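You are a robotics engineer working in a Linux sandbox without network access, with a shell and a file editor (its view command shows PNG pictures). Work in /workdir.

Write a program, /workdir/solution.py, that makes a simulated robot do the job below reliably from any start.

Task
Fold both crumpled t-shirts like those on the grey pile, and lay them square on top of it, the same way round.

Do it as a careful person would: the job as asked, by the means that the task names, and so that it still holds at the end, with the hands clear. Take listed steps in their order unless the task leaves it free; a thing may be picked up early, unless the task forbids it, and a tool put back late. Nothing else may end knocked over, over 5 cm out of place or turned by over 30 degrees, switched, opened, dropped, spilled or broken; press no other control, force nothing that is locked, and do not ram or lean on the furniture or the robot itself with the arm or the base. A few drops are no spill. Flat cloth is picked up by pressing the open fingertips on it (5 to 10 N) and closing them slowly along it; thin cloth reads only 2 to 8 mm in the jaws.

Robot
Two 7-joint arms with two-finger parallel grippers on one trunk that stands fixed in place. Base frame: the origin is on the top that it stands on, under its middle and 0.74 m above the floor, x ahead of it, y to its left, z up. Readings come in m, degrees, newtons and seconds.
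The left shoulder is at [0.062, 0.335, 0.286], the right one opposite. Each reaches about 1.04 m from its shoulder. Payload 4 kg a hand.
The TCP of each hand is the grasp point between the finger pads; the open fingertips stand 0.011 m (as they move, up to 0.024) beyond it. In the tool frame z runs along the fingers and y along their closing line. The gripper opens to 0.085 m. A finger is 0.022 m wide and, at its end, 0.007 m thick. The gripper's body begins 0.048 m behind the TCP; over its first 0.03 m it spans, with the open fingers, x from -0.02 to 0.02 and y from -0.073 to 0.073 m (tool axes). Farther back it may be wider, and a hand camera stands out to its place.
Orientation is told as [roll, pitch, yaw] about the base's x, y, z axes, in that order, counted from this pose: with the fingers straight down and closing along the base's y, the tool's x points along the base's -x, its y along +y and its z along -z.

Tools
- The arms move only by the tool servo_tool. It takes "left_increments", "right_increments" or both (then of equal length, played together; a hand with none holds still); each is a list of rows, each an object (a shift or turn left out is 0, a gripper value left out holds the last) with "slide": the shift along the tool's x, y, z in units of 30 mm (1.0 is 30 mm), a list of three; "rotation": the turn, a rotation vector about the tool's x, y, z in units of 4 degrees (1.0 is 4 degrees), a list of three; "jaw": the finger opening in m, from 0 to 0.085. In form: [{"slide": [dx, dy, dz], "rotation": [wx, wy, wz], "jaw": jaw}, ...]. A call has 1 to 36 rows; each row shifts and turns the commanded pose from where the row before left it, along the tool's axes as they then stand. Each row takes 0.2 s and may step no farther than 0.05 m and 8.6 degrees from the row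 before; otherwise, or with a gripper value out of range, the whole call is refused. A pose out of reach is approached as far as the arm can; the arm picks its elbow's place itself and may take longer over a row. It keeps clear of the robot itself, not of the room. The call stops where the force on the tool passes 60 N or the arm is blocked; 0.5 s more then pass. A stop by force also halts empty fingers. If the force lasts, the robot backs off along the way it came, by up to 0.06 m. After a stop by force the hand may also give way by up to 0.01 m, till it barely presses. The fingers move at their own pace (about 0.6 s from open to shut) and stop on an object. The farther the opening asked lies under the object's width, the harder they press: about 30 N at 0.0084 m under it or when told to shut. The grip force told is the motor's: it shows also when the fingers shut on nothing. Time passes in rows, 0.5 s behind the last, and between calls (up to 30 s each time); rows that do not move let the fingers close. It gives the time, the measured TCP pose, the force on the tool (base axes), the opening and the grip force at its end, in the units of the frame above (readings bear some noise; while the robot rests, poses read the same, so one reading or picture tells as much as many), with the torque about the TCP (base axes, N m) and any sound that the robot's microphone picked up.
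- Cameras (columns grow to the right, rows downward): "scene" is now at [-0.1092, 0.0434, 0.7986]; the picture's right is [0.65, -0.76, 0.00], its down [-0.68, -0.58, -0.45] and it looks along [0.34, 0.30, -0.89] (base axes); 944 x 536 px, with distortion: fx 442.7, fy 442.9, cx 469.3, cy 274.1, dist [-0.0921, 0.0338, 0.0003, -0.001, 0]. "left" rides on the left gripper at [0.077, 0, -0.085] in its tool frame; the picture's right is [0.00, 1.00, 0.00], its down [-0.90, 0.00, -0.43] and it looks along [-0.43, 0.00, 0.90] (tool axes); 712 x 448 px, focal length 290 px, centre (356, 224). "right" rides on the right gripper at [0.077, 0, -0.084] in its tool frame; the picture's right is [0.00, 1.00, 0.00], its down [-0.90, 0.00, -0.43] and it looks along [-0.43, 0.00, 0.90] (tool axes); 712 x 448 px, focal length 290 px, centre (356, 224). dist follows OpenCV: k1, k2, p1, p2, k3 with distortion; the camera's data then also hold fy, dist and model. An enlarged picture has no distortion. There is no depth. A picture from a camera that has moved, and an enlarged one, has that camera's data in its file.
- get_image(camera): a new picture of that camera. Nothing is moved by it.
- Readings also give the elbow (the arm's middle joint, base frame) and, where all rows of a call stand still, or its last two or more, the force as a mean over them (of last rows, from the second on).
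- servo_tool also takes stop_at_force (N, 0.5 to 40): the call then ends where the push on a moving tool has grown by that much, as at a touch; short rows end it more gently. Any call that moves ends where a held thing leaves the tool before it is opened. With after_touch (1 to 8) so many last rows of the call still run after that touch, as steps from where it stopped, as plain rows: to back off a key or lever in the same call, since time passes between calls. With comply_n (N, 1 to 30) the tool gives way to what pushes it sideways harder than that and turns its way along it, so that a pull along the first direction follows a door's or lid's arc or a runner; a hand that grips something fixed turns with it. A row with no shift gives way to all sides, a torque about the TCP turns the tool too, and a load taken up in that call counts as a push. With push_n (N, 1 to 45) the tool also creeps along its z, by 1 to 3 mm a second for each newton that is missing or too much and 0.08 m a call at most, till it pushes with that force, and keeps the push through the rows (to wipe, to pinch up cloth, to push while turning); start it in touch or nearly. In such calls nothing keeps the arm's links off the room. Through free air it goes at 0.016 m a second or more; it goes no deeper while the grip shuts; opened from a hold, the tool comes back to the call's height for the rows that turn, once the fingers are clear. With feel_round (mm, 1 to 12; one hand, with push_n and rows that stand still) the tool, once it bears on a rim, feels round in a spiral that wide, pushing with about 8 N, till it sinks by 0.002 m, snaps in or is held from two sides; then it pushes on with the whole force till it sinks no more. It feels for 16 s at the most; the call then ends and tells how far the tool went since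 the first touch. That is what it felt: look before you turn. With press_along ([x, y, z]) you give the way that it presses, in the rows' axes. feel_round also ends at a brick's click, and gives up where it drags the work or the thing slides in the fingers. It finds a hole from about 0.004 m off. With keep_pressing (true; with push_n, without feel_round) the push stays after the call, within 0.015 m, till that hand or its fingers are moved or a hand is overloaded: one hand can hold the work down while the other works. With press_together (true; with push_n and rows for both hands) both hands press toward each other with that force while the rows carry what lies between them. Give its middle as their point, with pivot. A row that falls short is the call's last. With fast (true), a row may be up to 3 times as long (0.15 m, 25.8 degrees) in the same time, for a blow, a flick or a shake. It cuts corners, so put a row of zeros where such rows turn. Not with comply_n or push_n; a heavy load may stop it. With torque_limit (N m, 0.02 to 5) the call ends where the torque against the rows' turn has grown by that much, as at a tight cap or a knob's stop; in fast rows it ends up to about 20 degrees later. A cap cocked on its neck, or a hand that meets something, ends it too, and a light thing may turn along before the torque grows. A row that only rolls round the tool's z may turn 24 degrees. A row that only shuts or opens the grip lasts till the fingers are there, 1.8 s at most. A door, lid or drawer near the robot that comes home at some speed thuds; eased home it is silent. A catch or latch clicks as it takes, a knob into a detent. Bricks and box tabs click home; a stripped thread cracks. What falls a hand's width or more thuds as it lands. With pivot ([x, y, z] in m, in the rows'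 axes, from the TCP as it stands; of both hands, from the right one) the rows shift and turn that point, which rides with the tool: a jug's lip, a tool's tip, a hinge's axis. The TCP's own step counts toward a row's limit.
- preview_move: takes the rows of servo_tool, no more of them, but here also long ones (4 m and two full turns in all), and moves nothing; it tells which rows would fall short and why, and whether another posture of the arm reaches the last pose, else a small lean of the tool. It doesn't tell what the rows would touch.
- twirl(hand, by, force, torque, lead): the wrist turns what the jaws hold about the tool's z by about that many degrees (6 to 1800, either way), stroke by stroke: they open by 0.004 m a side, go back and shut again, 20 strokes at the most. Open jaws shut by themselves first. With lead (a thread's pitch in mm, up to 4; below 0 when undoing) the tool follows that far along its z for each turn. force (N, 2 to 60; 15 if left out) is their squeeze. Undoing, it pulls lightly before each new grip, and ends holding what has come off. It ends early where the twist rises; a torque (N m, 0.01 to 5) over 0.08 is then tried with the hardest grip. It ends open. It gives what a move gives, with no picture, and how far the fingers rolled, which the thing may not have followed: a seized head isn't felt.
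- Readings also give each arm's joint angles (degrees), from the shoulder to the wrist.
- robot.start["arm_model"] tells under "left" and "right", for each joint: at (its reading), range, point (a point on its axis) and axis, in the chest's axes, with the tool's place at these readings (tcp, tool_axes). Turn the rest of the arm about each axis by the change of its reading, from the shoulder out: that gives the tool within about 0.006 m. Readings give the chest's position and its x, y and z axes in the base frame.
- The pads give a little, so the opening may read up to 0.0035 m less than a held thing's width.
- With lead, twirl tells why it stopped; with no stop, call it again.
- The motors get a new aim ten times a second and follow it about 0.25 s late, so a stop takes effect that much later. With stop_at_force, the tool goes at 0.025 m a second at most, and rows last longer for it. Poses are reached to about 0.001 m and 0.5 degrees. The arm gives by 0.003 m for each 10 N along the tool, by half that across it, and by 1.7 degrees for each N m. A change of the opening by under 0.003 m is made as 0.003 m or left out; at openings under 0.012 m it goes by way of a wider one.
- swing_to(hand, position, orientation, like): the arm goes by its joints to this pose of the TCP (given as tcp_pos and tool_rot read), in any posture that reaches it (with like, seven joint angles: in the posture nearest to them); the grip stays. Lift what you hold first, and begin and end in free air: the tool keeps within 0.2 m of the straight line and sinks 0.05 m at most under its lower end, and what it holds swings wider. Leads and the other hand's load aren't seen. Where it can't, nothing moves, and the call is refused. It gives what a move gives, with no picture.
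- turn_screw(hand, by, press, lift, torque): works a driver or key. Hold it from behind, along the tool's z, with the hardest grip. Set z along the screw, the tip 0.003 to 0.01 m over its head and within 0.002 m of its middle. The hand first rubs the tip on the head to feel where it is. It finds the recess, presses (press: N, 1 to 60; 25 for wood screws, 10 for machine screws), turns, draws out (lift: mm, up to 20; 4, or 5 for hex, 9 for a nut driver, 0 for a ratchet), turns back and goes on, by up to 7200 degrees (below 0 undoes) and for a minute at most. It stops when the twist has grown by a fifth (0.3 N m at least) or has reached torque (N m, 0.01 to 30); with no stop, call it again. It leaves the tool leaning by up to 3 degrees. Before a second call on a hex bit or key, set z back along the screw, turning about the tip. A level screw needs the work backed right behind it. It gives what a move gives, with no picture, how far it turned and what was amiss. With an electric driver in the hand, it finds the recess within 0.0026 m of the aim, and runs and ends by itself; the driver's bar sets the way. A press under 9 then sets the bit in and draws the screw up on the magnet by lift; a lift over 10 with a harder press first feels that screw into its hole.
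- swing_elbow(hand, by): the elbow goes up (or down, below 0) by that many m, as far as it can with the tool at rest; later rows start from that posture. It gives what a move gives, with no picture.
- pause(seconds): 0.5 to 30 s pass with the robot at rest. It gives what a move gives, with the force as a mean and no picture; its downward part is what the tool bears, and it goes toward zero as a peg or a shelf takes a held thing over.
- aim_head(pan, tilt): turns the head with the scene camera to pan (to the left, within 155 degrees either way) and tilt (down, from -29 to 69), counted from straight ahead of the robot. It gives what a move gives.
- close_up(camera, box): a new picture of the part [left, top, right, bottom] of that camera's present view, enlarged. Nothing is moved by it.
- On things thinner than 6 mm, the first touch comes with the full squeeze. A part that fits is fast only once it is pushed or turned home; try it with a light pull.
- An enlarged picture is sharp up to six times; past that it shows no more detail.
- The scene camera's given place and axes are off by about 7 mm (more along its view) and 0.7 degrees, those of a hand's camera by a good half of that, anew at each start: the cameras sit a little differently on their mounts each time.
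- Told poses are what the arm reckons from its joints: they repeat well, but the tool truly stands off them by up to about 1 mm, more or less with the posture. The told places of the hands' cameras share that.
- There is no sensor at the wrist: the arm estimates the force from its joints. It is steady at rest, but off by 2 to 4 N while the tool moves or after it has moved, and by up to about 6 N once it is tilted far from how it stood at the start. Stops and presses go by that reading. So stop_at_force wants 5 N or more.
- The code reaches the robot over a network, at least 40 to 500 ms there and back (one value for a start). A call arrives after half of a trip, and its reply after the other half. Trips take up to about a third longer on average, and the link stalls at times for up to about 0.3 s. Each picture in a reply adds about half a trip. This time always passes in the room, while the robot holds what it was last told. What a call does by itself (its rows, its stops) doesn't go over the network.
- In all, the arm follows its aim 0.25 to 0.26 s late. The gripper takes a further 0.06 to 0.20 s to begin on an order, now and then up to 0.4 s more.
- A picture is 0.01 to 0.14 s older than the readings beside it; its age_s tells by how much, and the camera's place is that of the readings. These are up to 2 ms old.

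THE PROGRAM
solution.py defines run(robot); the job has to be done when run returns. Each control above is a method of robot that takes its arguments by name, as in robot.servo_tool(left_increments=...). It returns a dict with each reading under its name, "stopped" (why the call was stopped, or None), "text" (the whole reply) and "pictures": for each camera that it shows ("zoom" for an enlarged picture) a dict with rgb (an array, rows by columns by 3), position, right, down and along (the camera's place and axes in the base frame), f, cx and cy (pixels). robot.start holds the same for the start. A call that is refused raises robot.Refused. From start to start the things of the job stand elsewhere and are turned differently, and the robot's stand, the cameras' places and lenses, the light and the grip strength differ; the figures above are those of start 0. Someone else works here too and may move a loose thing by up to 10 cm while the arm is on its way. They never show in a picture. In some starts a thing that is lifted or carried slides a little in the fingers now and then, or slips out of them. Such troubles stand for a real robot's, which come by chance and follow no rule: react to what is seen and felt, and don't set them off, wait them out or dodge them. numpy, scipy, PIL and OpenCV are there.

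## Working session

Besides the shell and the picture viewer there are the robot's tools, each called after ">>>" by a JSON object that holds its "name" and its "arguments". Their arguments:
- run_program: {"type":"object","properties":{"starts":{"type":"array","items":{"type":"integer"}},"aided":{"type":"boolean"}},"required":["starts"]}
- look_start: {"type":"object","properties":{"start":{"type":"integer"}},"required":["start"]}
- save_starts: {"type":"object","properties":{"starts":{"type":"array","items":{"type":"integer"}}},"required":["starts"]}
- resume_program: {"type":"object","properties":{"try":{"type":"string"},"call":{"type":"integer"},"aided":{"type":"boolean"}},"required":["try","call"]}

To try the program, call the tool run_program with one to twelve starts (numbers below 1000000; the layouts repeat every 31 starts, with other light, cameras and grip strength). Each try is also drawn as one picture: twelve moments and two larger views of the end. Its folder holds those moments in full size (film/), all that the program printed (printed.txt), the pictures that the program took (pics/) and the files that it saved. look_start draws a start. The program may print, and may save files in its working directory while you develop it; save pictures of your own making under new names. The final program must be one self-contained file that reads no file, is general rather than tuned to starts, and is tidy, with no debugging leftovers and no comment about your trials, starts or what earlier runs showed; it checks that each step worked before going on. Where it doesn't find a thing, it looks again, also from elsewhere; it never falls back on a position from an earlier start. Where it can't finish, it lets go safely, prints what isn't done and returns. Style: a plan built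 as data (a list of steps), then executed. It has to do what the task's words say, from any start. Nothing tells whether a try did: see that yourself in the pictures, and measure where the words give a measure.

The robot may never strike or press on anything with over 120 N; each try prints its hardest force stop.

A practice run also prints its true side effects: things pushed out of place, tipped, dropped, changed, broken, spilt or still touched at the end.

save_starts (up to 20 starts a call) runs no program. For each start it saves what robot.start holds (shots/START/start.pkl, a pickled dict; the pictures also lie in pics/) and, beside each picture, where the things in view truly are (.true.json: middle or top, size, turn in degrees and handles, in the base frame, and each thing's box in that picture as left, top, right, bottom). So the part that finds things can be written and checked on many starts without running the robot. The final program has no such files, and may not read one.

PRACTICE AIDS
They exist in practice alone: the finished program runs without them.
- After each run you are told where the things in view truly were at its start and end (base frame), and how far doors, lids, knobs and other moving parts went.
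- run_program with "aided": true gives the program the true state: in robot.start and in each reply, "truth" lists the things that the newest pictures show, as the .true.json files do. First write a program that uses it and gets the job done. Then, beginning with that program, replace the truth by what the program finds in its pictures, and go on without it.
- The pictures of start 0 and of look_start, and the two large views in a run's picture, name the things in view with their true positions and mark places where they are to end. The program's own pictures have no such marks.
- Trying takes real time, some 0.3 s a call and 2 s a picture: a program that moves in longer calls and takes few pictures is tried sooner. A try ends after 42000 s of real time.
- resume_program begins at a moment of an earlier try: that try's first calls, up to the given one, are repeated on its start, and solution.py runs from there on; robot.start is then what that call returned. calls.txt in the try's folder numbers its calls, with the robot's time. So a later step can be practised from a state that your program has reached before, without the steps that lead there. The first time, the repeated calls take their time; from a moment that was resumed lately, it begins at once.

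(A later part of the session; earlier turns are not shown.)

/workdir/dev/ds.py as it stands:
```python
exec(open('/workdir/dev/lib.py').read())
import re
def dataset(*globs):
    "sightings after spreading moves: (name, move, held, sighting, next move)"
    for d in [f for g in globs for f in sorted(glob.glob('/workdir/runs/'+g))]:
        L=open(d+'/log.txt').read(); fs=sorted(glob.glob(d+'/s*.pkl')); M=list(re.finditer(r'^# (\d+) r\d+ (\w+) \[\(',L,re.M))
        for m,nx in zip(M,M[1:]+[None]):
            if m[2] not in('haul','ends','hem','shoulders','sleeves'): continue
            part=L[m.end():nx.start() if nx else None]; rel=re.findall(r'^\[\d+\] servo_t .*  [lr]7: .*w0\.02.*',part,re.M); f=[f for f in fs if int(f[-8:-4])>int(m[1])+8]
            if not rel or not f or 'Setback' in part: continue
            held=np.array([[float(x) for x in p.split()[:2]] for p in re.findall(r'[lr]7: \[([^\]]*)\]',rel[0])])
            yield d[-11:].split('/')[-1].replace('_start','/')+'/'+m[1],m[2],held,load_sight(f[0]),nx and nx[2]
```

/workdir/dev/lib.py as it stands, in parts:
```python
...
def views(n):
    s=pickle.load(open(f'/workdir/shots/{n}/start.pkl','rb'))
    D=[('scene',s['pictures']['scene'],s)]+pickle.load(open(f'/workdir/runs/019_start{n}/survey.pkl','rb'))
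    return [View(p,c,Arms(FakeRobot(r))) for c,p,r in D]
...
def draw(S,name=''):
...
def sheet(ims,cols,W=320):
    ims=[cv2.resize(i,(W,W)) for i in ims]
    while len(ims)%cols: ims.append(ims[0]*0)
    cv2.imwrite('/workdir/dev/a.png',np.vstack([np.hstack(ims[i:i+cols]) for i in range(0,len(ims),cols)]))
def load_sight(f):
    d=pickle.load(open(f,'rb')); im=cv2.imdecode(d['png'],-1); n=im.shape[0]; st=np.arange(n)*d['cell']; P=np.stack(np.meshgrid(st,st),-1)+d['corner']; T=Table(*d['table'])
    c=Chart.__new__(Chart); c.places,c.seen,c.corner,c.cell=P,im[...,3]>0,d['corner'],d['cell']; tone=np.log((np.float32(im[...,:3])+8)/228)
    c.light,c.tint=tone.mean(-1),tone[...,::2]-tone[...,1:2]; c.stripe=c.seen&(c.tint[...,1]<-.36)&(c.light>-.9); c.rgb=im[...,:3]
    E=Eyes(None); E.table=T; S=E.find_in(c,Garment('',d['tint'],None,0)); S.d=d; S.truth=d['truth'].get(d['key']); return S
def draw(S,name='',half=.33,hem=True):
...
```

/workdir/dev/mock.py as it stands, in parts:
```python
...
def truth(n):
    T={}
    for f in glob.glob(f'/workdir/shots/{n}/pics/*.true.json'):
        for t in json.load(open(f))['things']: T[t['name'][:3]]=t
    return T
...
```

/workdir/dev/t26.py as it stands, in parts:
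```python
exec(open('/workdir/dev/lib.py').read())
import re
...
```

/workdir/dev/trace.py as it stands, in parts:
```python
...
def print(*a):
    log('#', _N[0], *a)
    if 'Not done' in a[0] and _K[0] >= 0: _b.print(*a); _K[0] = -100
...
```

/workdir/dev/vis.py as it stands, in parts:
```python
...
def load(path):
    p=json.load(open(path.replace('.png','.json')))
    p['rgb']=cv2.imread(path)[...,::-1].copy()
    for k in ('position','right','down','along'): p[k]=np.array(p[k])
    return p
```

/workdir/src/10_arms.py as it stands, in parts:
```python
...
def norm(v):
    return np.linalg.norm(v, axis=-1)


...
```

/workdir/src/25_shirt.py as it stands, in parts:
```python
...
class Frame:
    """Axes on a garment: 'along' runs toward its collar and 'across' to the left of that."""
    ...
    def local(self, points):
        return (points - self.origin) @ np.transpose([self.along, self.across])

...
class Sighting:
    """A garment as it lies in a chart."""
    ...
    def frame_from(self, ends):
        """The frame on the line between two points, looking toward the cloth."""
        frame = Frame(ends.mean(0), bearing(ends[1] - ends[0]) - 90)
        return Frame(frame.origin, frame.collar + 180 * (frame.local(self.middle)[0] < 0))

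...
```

View /workdir/dev/a.png

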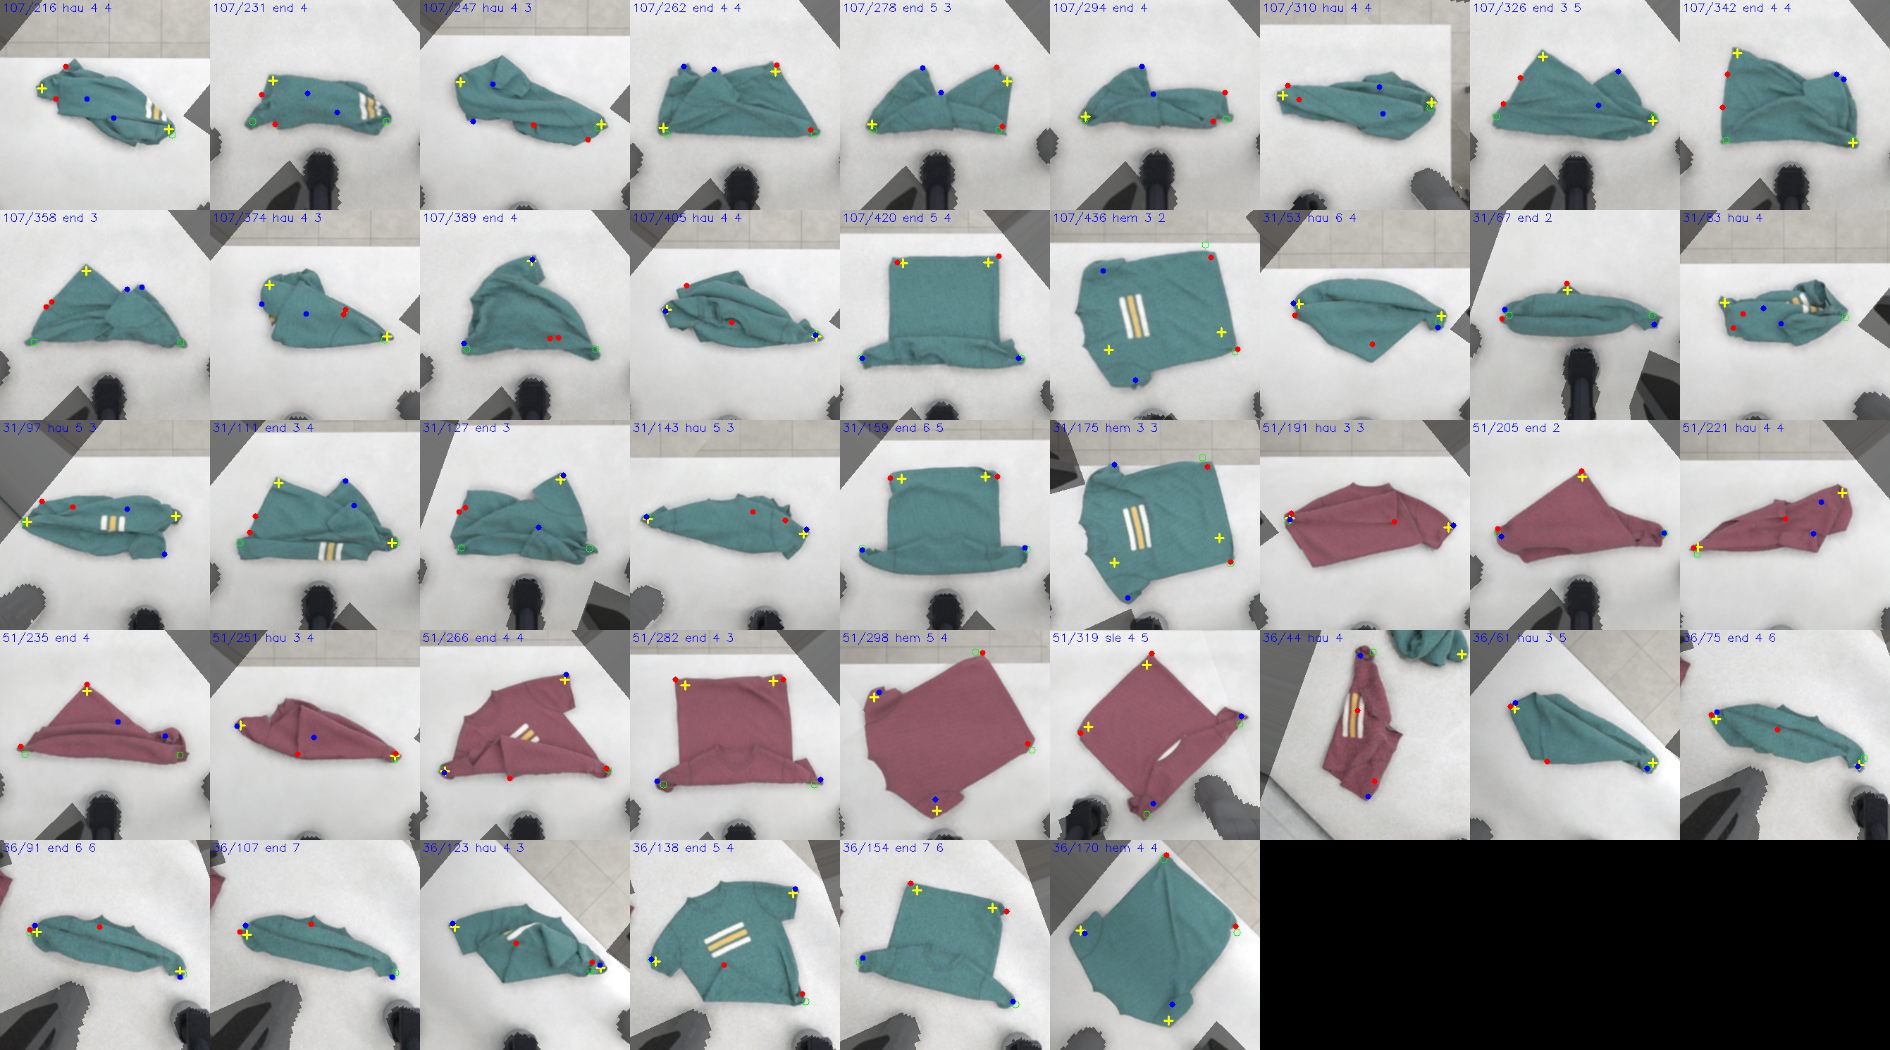

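```bash
cd /workdir && export OMP_NUM_THREADS=1; ls runs/038_start38 | head -8; ls runs/038_start38/pics | wc -l; awk '/^\[283\]/,/^\[302\]/' runs/038_start38/log.txt | cut -c1-210; echo; awk '/^\[677\]/,/^\[712\]/' runs/038_start44/log.txt | grep -v "swing\|preview\|get_im" | cut -c1-230; python3 dev/seq.py 7 260 038_start38
```

```text
calls.txt
end.jpg
end.pk
film
film.png
log.txt
pics
printed.txt
380
[283] swing_t r3/5161 t872.1  l0: [-0.231  0.605  0.48 ] F[ 0  1 -1] w0.0852 q[-130    6   10   65   -3   99    9]
[284] get_ima r1/5161 tNone 
  sight red [-0.267  0.648] 0 [[[-0.255, 0.586, 0.002], [-0.166, 0.809, 0.002], [-0.13, 0.812, 0.01], [-0.4, 0.466, 0.015]], [-0.225, 0.623, 0.022], 0.38, 0.042]
# 284 r5171 haul [('l', 9.3, 0.7), ('l', 9.7, 0.8)]
[285] swing_t r9/5179 t888.5  l0: [0.5  0.33 0.3 ] F[0 2 0] w0.0852 q[ 0 18  0 82  0 80  0]
[286] servo_t r1/5180 t890.0  l1: [0.499 0.33  0.3  ] F[0 2 0] w0.0348 q[ 0 18  0 82  0 80  0]
[287] swing_t r4/5184 t895.9  l0: [-0.136  0.795  0.158] F[2 1 2] w0.0348 q[-112   32    0   87    1   60  -26]
[288] preview r0/5185 tNone 
[289] get_ima r1/5185 tNone 
[290] servo_t r1/5186 t898.0  l4: [-0.136  0.796  0.028] F[1 0 1] w0.0348 q[-111   43    2   96    0   40  -25]
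[291] servo_t r70/5256 t902.4  l14: [-0.136  0.796  0.024] F[2 0 0] w0.0032 q[-112   43    0   96    1   39  -26]
[292] servo_t r74/5330 t908.5  l27: [0.302 0.524 0.599] F[ 0  1 -2] w0.0028 q[-78  -8 -48  57  15 108 -50]
[293] swing_t r51/5381 t912.5  l0: [0.302 0.524 0.6  ] F[-1 -1 -2] w0.0028 q[-13  -5  -1  58  27 112 -61]
[294] servo_t r103/5484 t917.5  l21: [ 0.21  -0.129  0.012] F[ 1  0 -1] w0.0028 q[  50   50  -34   96   33   46 -107]
[295] servo_t r26/5510 t920.0  l7: [ 0.212 -0.141  0.062] F[ 1  0 -2] w0.026 q[  49   46  -36   92   29   54 -104]
[296] servo_t r3/5513 t921.5  l3: [ 0.21  -0.129  0.172] F[ 0 -1 -1] w0.026 q[  46   36  -42   87   24   67 -100]
[297] swing_t r4/5516 t927.5  l0: [0.5  0.33 0.3 ] F[ 1 -1 -2] w0.026 q[ 0 18  0 81  0 81  0]
[298] servo_t r1/5517 t929.1  r1: [ 0.501 -0.329  0.3  ] F[-1  1 -2] w0.0852 q[ 0 18  1 82  0 80  1]
[299] swing_t r2/5520 t933.0  r0: [0.237 0.144 0.48 ] F[ 1  0 -2] w0.0852 q[ 68  22  -3  42   1 104   0]
[300] get_ima r1/5520 tNone 
[301] aim_hea r2/5522 t936.0 
[302] get_ima r1/5523 tNone 

  sight red [0.294 0.53 ] 0 [[[0.219, 0.501, 0.065], [0.227, 0.596, 0.062], [0.217, 0.543, 0.054], [0.251, 0.545, 0.076]], [0.184, 0.518, 0.055], 0.28, 0.106]
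# 678 r11852 push_pile [('r', 4.4, 0.9), ('l', 4.9, 0.5)]
[680] servo_t r1/11857 t2309.4  r1: [ 0.501 -0.33   0.3  ] F[-1  0  1] w0.0853 q[ 0 18  0 82  0 80  0]
[683] servo_t r55/11914 t2321.0  r34: [0.265 0.554 0.165] F[-1  0  1] w0.0853 q[ 74  63   2  40 -18  35  29]
  sight red [0.275 0.694] 0 [[[0.199, 0.671, 0.065], [0.214, 0.764, 0.061], [0.2, 0.712, 0.054], [0.235, 0.712, 0.076]], [0.166, 0.689, 0.056], 0.28, 0.105]
# 688 r11928 push_pile [('l', 5.5, 0.5)]
[692] servo_t r57/11990 t2355.2  l34: [0.235 0.728 0.165] F[-1  0  1] w0.0849 q[-64  15 -13 121  41  34 108]
  sight red [0.216 0.88 ] 0 [[[0.145, 0.844, 0.065], [0.142, 0.939, 0.061], [0.138, 0.885, 0.054], [0.172, 0.891, 0.075]], [0.108, 0.856, 0.055], 0.28, 0.105]
# 696 r11998 push_pile [('l', 0.1, 0.0)]
[700] servo_t r17/12022 t2381.2  l22: [0.066 0.871 0.164] F[0 0 2] w0.0849 q[-107   42   -1   76  -30   73  116]
  sight red [0.217 0.88 ] 0 [[[0.146, 0.843, 0.065], [0.143, 0.938, 0.061], [0.139, 0.884, 0.054], [0.174, 0.89, 0.075]], [0.109, 0.855, 0.055], 0.28, 0.105]
# 702 r12027 push_pile [('l', 0.1, 0.0)]
[706] servo_t r15/12049 t2404.3  l22: [0.066 0.872 0.164] F[2 1 2] w0.0849 q[-107   42   -1   76  -30   73  116]
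  sight red [0.218 0.88 ] 0 [[[0.146, 0.843, 0.065], [0.144, 0.938, 0.061], [0.14, 0.884, 0.054], [0.174, 0.89, 0.075]], [0.11, 0.855, 0.055], 0.28, 0.105]
# 708 r12053 push_pile [('l', 0.1, 0.0)]
[712] servo_t r16/12077 t2427.3  l22: [0.066 0.871 0.165] F[2 0 3] w0.0849 q[-107   42   -1   76  -30   73  116]
8
```

View /workdir/dev/a.png

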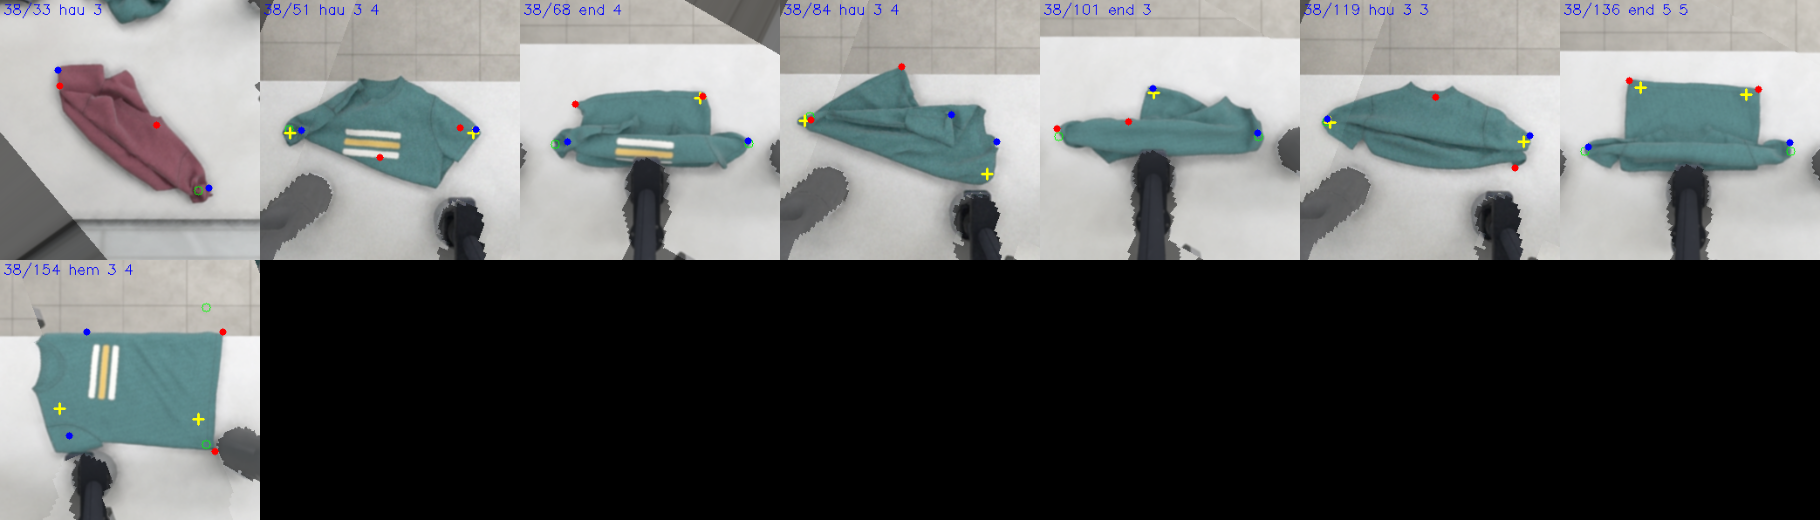

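```bash
cd /workdir && export OMP_NUM_THREADS=1; cat > dev/t27.py <<'EOF'
exec(open('/workdir/dev/lib.py').read())
ims=[]
for d in sorted(glob.glob('/workdir/runs/'+sys.argv[1])):
    fs=sorted(glob.glob(d+'/s*.pkl')); T=[(int(f[-8:-4]),pickle.load(open(f,'rb'))['truth']) for f in fs]; T=[(n,t) for n,t in T if 'top' in t and 'fol' in t]
    o=[];last=None
    for n,t in T:
        v=np.r_[np.array(t['fol']['centre'][:2])-T[0][1]['fol']['centre'][:2],np.array(t['top']['centre'][:2])-t['fol']['centre'][:2]]*1000
        if last is None or np.abs(v-last).max()>2: o.append(f"{n}:{v[0]:.0f},{v[1]:.0f}/{t['fol']['yaw']-T[0][1]['fol']['yaw']:.0f} ({v[2]:.0f},{v[3]:.0f}/{t['top']['yaw']-t['fol']['yaw']:.0f})")
        last=v
    print(d.split('start')[1],'  '.join(o))
    im=cv2.imread(d+'/end.jpg')
    if im is not None: cv2.putText(im,d.split('start')[1],(5,40),0,1.3,(255,0,0),2); ims.append(im)
ims.append(draw(load_sight('/workdir/runs/038_start38/s0255.pkl'),'',.2))
sheet(ims,6,300)
EOF
python3 dev/t27.py '038*'
```

```text
102 39:0,0/0 (-7,-5/2)  206:-90,-94/0 (-6,-5/3)  216:-177,-185/3 (-3,-5/2)  239:-173,-190/4 (-3,-5/2)  384:-96,-122/-1 (5,4/1)  392:-21,-20/2 (7,5/0)
103 31:0,0/0 (0,-8/2)  224:28,-131/0 (-1,-9/2)  234:57,-273/-1 (-1,-9/3)  257:60,-273/-1 (-1,-9/3)
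107 35:0,0/0 (-1,-9/2)  156:3,-172/-1 (-1,-8/3)  168:5,-348/-1 (-1,-9/3)  186:10,-522/-1 (-1,-10/3)  210:14,-524/0 (-1,-9/3)  742:14,-368/-1 (0,-3/2)  750:4,-199/1 (1,2/1)  758:-4,-24/2 (2,3/-1)
109 41:0,0/0 (-7,-5/2)  184:-134,-145/-2 (-8,-6/2)  196:-275,-294/-3 (-9,-7/3)  219:-274,-297/-2 (-8,-6/2)  372:-151,-163/-2 (-2,-1/2)  380:-16,-19/-1 (-1,2/1)
31 33:0,0/0 (-1,-8/2)  242:27,-222/-1 (-1,-9/3)  260:54,-446/-1 (-1,-9/3)  281:61,-448/0 (-1,-9/3)  473:40,-239/-2 (-2,-3/2)  482:8,-18/0 (-1,-1/1)
36 41:0,0/0 (-7,-5/2)  271:-138,-167/4 (-2,-5/3)  283:-272,-333/3 (-3,-6/3)  307:-270,-337/4 (-3,-5/2)  743:-151,-195/0 (9,8/0)  751:-25,-22/2 (12,8/-1)
37 32:0,0/0 (-1,-8/2)
38 31:0,0/0 (-1,-8/2)  243:44,-185/0 (0,-10/2)  255:92,-381/-1 (-1,-9/3)  555:52,-201/2 (1,-2/-1)  563:3,-16/3 (2,2/-3)
44 13:0,0/0 (-1,-8/2)  238:29,-170/-1 (-1,-9/3)  250:60,-347/-1 (-1,-9/3)  273:68,-348/0 (0,-9/2)  688:54,-207/-3 (-4,10/1)  696:-4,-30/8 (-4,20/0)
51 37:0,0/0 (0,-9/2)  166:8,-223/-1 (-1,-9/3)  187:11,-224/0 (0,-8/2)  444:3,-19/-2 (0,-1/2)
58 16:0,0/0 (-1,-8/2)
61 16:0,0/0 (-1,-8/2)[ WARN:0@0.231] global loadsave.cpp:275 findDecoder imread_('/workdir/runs/038_start37/end.jpg'): can't open/read file: check file path/integrity
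[ WARN:0@0.274] global loadsave.cpp:275 findDecoder imread_('/workdir/runs/038_start61/end.jpg'): can't open/read file: check file path/integrity
```

View /workdir/dev/a.png

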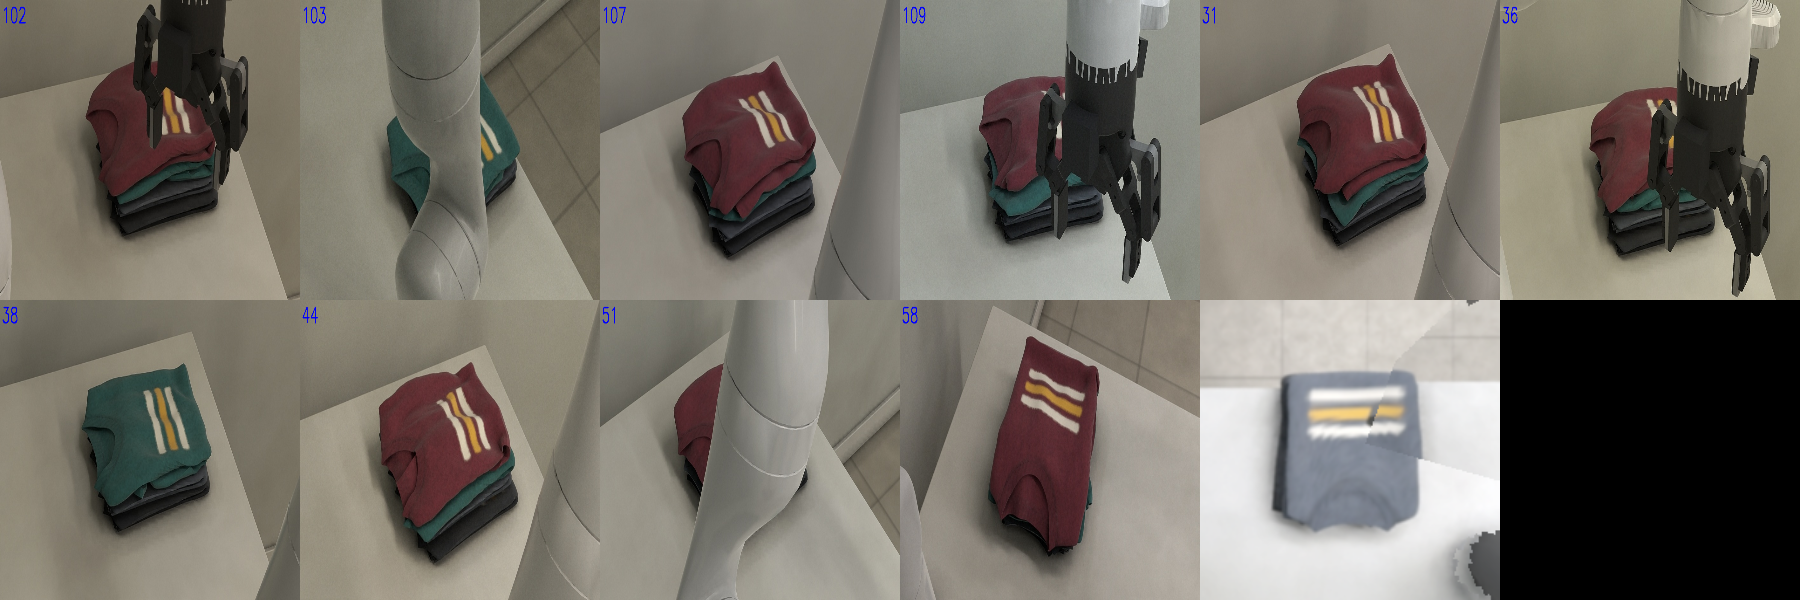

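```bash
cd /workdir && export OMP_NUM_THREADS=1; cat > dev/t28.py <<'EOF'
exec(open('/workdir/dev/ds.py').read())
from collections import Counter
rows=[]; k=0; prev=None
for name,mv,held,S,nx in dataset('024*','031*','032*','035*','038*'):
    run=name.rsplit('/',1)[0]
    k=k+1 if mv=='ends' and run==prev else int(mv=='ends'); prev=run
    if mv not in('ends','sleeves') or len(held)<2 or not S.truth: continue
    F=S.frame_from(held); C=np.array(S.truth['own_corners'])[:,:2]; l=F.local(C); reach=F.local(S.outline)[:,0].max()
    ishem=norm(C[0]-C[1])>.27 and min(l[0,0],l[1,0])>reach-.06 and reach>.08
    rows.append(dict(name=name,mv=mv,k=k,span=norm(held[1]-held[0]),reach=reach,ishem=ishem,held=held,outline=S.outline,middle=S.middle))
pickle.dump(rows,open('/tmp/rows.pk','wb'))
print(Counter((r['k'],bool(r['ishem'])) for r in rows if r['mv']=='ends'))
for k in(1,2,3): print(k,'hem spans',sorted(int(r['span']*100) for r in rows if r['k']==k and r['ishem']),'\n  others',sorted(int(r['span']*100) for r in rows if r['k']==k and not r['ishem']))
print('reach before success',sorted(int(a['reach']*100) for a,b in zip(rows,rows[1:]) if b['k']>1 and b['ishem']),'\n before failure',sorted(int(a['reach']*100) for a,b in zip(rows,rows[1:]) if b['k']>1 and not b['ishem']))
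for depths in((.045,.08,.105),(.04,.065,.09),(.035,.055,.075)):
    c=Counter(); bad=[]
    for r in rows:
        S=Sighting.__new__(Sighting); S.outline,S.middle=r['outline'],r['middle']; frame=S.frame_from(r['held']); got=False
        for turn in (0,-7,7,-14,14):
            along,across=Frame(frame.origin,frame.collar+turn).local(S.outline).T
            w=[np.ptp(across[along>along.max()-d]) for d in depths]; got|=.28<w[0] and w[-1]<min(.335,w[0]+.025)
        c[bool(r['ishem']),bool(got)]+=1
        if got!=r['ishem']: bad.append(f"{r['name']}{'+' if got else '-'}{r['reach']*100:.0f}")
    print(depths,dict(c),*bad)
EOF
python3 dev/t28.py; grep -h "^\[.*servo_t.* [lr][23][0-9]: .*w0.08" runs/038_start{44,36,102,107,31,109}/log.txt | python3 -c "
import sys,re,numpy as np
from scipy.spatial.transform import Rotation as R
seen=set()
for l in sys.stdin:
    q=np.array(re.search(r'q\[(.*)\]',l)[1].split(),float); s=1 if ' l' in l[20:] else -1
    if tuple(q//3) in seen: continue
    seen.add(tuple(q//3))
    M=(R.from_euler('ZYZ',[-s*q[0],q[1],-s*q[2]],degrees=True)*R.from_euler('YZY',[q[3],s*q[4],q[5]],degrees=True)*R.from_euler('Z',s*q[6],degrees=True)).as_matrix()
    print(l[:6],s,q.astype(int),np.degrees(np.arcsin(M[2,:2])).round())
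"
```

```text
Counter({(1, False): 143, (2, False): 71, (1, True): 52, (3, False): 49, (2, True): 34, (3, True): 4, (4, False): 2, (5, False): 1, (5, True): 1})
1 hem spans [36, 36, 37, 37, 38, 38, 39, 39, 40, 40, 40, 40, 41, 41, 41, 42, 42, 42, 42, 42, 42, 42, 42, 43, 43, 43, 43, 43, 43, 43, 43, 43, 43, 43, 43, 44, 44, 44, 44, 45, 45, 45, 45, 45, 45, 46, 46, 46, 46, 47, 48, 48] 
  others [28, 33, 34, 34, 35, 35, 35, 35, 35, 35, 36, 36, 36, 36, 36, 36, 36, 37, 37, 37, 37, 37, 38, 38, 38, 38, 38, 38, 39, 39, 39, 39, 39, 39, 39, 39, 40, 40, 40, 40, 40, 40, 40, 40, 40, 40, 40, 40, 40, 40, 40, 40, 40, 40, 41, 41, 41, 41, 41, 41, 41, 41, 41, 41, 41, 41, 42, 42, 42, 42, 42, 42, 42, 42, 42, 42, 42, 42, 42, 42, 42, 42, 43, 43, 43, 43, 43, 43, 43, 43, 43, 43, 43, 43, 43, 43, 43, 43, 43, 44, 44, 44, 44, 44, 44, 44, 44, 44, 44, 44, 44, 45, 45, 45, 45, 45, 45, 45, 45, 46, 46, 46, 46, 46, 47, 47, 47, 47, 47, 47, 47, 47, 47, 47, 47, 47, 47, 48, 48, 48, 49, 50, 50]
2 hem spans [34, 35, 35, 36, 38, 38, 39, 39, 40, 40, 40, 40, 42, 42, 42, 42, 42, 42, 43, 43, 43, 43, 43, 43, 43, 44, 44, 44, 45, 45, 46, 46, 46, 47] 
  others [27, 28, 29, 29, 30, 30, 30, 31, 31, 32, 33, 34, 34, 34, 34, 35, 35, 35, 35, 36, 36, 36, 36, 36, 36, 37, 37, 37, 37, 37, 37, 37, 38, 38, 38, 38, 39, 39, 39, 40, 40, 40, 40, 41, 41, 41, 41, 41, 41, 42, 42, 42, 42, 42, 43, 43, 43, 43, 44, 44, 44, 45, 45, 45, 47, 47, 47, 48, 48, 48, 49]
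3 hem spans [39, 42, 42, 45] 
  others [28, 30, 31, 32, 32, 34, 34, 35, 35, 36, 36, 36, 36, 37, 38, 38, 38, 39, 39, 39, 40, 40, 40, 40, 41, 41, 41, 41, 41, 42, 42, 42, 42, 43, 43, 43, 43, 43, 44, 44, 44, 45, 45, 47, 47, 47, 48, 48, 50]
reach before success [8, 12, 14, 15, 16, 17, 18, 18, 19, 20, 20, 24, 25, 27, 27, 27, 28, 28, 28, 28, 28, 29, 29, 29, 30, 30, 30, 31, 31, 31, 31, 31, 31, 31, 32, 33, 34, 35, 36] 
 before failure [5, 5, 6, 6, 6, 7, 7, 7, 7, 8, 8, 8, 8, 8, 8, 8, 8, 9, 9, 9, 9, 9, 9, 9, 9, 9, 9, 10, 10, 11, 11, 11, 12, 12, 12, 12, 13, 14, 14, 14, 15, 15, 15, 16, 16, 16, 16, 17, 17, 17, 18, 18, 18, 18, 18, 19, 19, 20, 20, 20, 20, 21, 22, 22, 23, 23, 23, 23, 23, 24, 24, 24, 24, 24, 25, 25, 25, 25, 26, 26, 26, 27, 27, 28, 28, 28, 28, 29, 29, 29, 29, 29, 29, 29, 30, 30, 31, 31, 31, 31, 32, 32, 32, 32, 32, 32, 32, 33, 33, 33, 33, 34, 34, 35, 35, 35, 35, 35, 36, 38, 38, 38, 39]
(0.045, 0.08, 0.105) {(False, False): 259, (False, True): 12, (True, True): 107, (True, False): 7} 024/12/147+39 024/21/64+34 024/23/51+32 031/1/195+34 031/19/383+35 031/21/296+32 032/13/52+27 032/13/118+29 032/13/201+27 032/24/51+32 38/103/68-13 38/103/432-13 38/107/69+30 038/36/431+28 038/37/69-9 038/37/580-13 038/38/68-12 038/44/68-12 038/44/452-11
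(0.04, 0.065, 0.09) {(False, False): 258, (False, True): 13, (True, True): 109, (True, False): 5} 024/12/147+39 024/14/115+24 024/21/64+34 024/23/51+32 031/1/195+34 031/19/383+35 031/21/296+32 032/13/52+27 032/13/118+29 032/13/201+27 032/24/51+32 38/103/307-15 38/103/432-13 38/107/69+30 038/36/431+28 038/37/69-9 038/38/68-12 038/44/452-11
(0.035, 0.055, 0.075) {(False, False): 257, (False, True): 14, (True, True): 113, (True, False): 1} 024/12/147+39 024/14/115+24 024/21/64+34 024/23/51+32 031/1/195+34 031/19/383+35 031/21/296+32 032/13/52+27 032/13/118+29 032/13/201+27 032/24/51+32 035/38/669+29 38/107/69+30 038/36/431+28 038/37/69-9
[683]  -1 [ 74  63   2  40 -18  35  29] [-45.  -1.]
[692]  1 [-64  15 -13 121  41  34 108] [29. -9.]
[700]  1 [-107   42   -1   76  -30   73  116] [-29.  -1.]
[746]  1 [-107   42    0   76  -30   73  116] [-30.  -1.]
[804]  1 [-107   42   -1   76  -30   73  117] [-29.  -0.]
[926]  1 [-107   42    0   75  -30   73  117] [-29.   1.]
[739]  1 [  2  37  -6  85  40  46 -79] [-36.   4.]
[747]  1 [-13  57 -10  46  32  57 -51] [-39.  13.]
[380]  1 [  8  31  -4  96  41  44 -86] [-33.   2.]
[388]  1 [ -4  40  -7  80  38  45 -70] [-36.   6.]
[172]  1 [ -3   9  -2 125  37  54  64] [29. -1.]
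[738]  1 [  6  12   6 127  36  50  61] [26. -1.]
[746]  1 [-32  17  -3 119  42  41  85] [29. -3.]
[754]  1 [-60  29 -14 100  44  38 105] [37. -9.]
[246]  1 [-22   8  -4 126  40  48  78] [29. -3.]
[458]  1 [ -6  21  10 134  50  32  60] [21. -2.]
[477]  1 [-56  29  -7 115  54  28  92] [30. -8.]
[368]  1 [ -1  36  -8  87  41  45 -79] [-37.   5.]
[376]  1 [-13  56  -9  46  31  56 -50] [-40.  11.]
```

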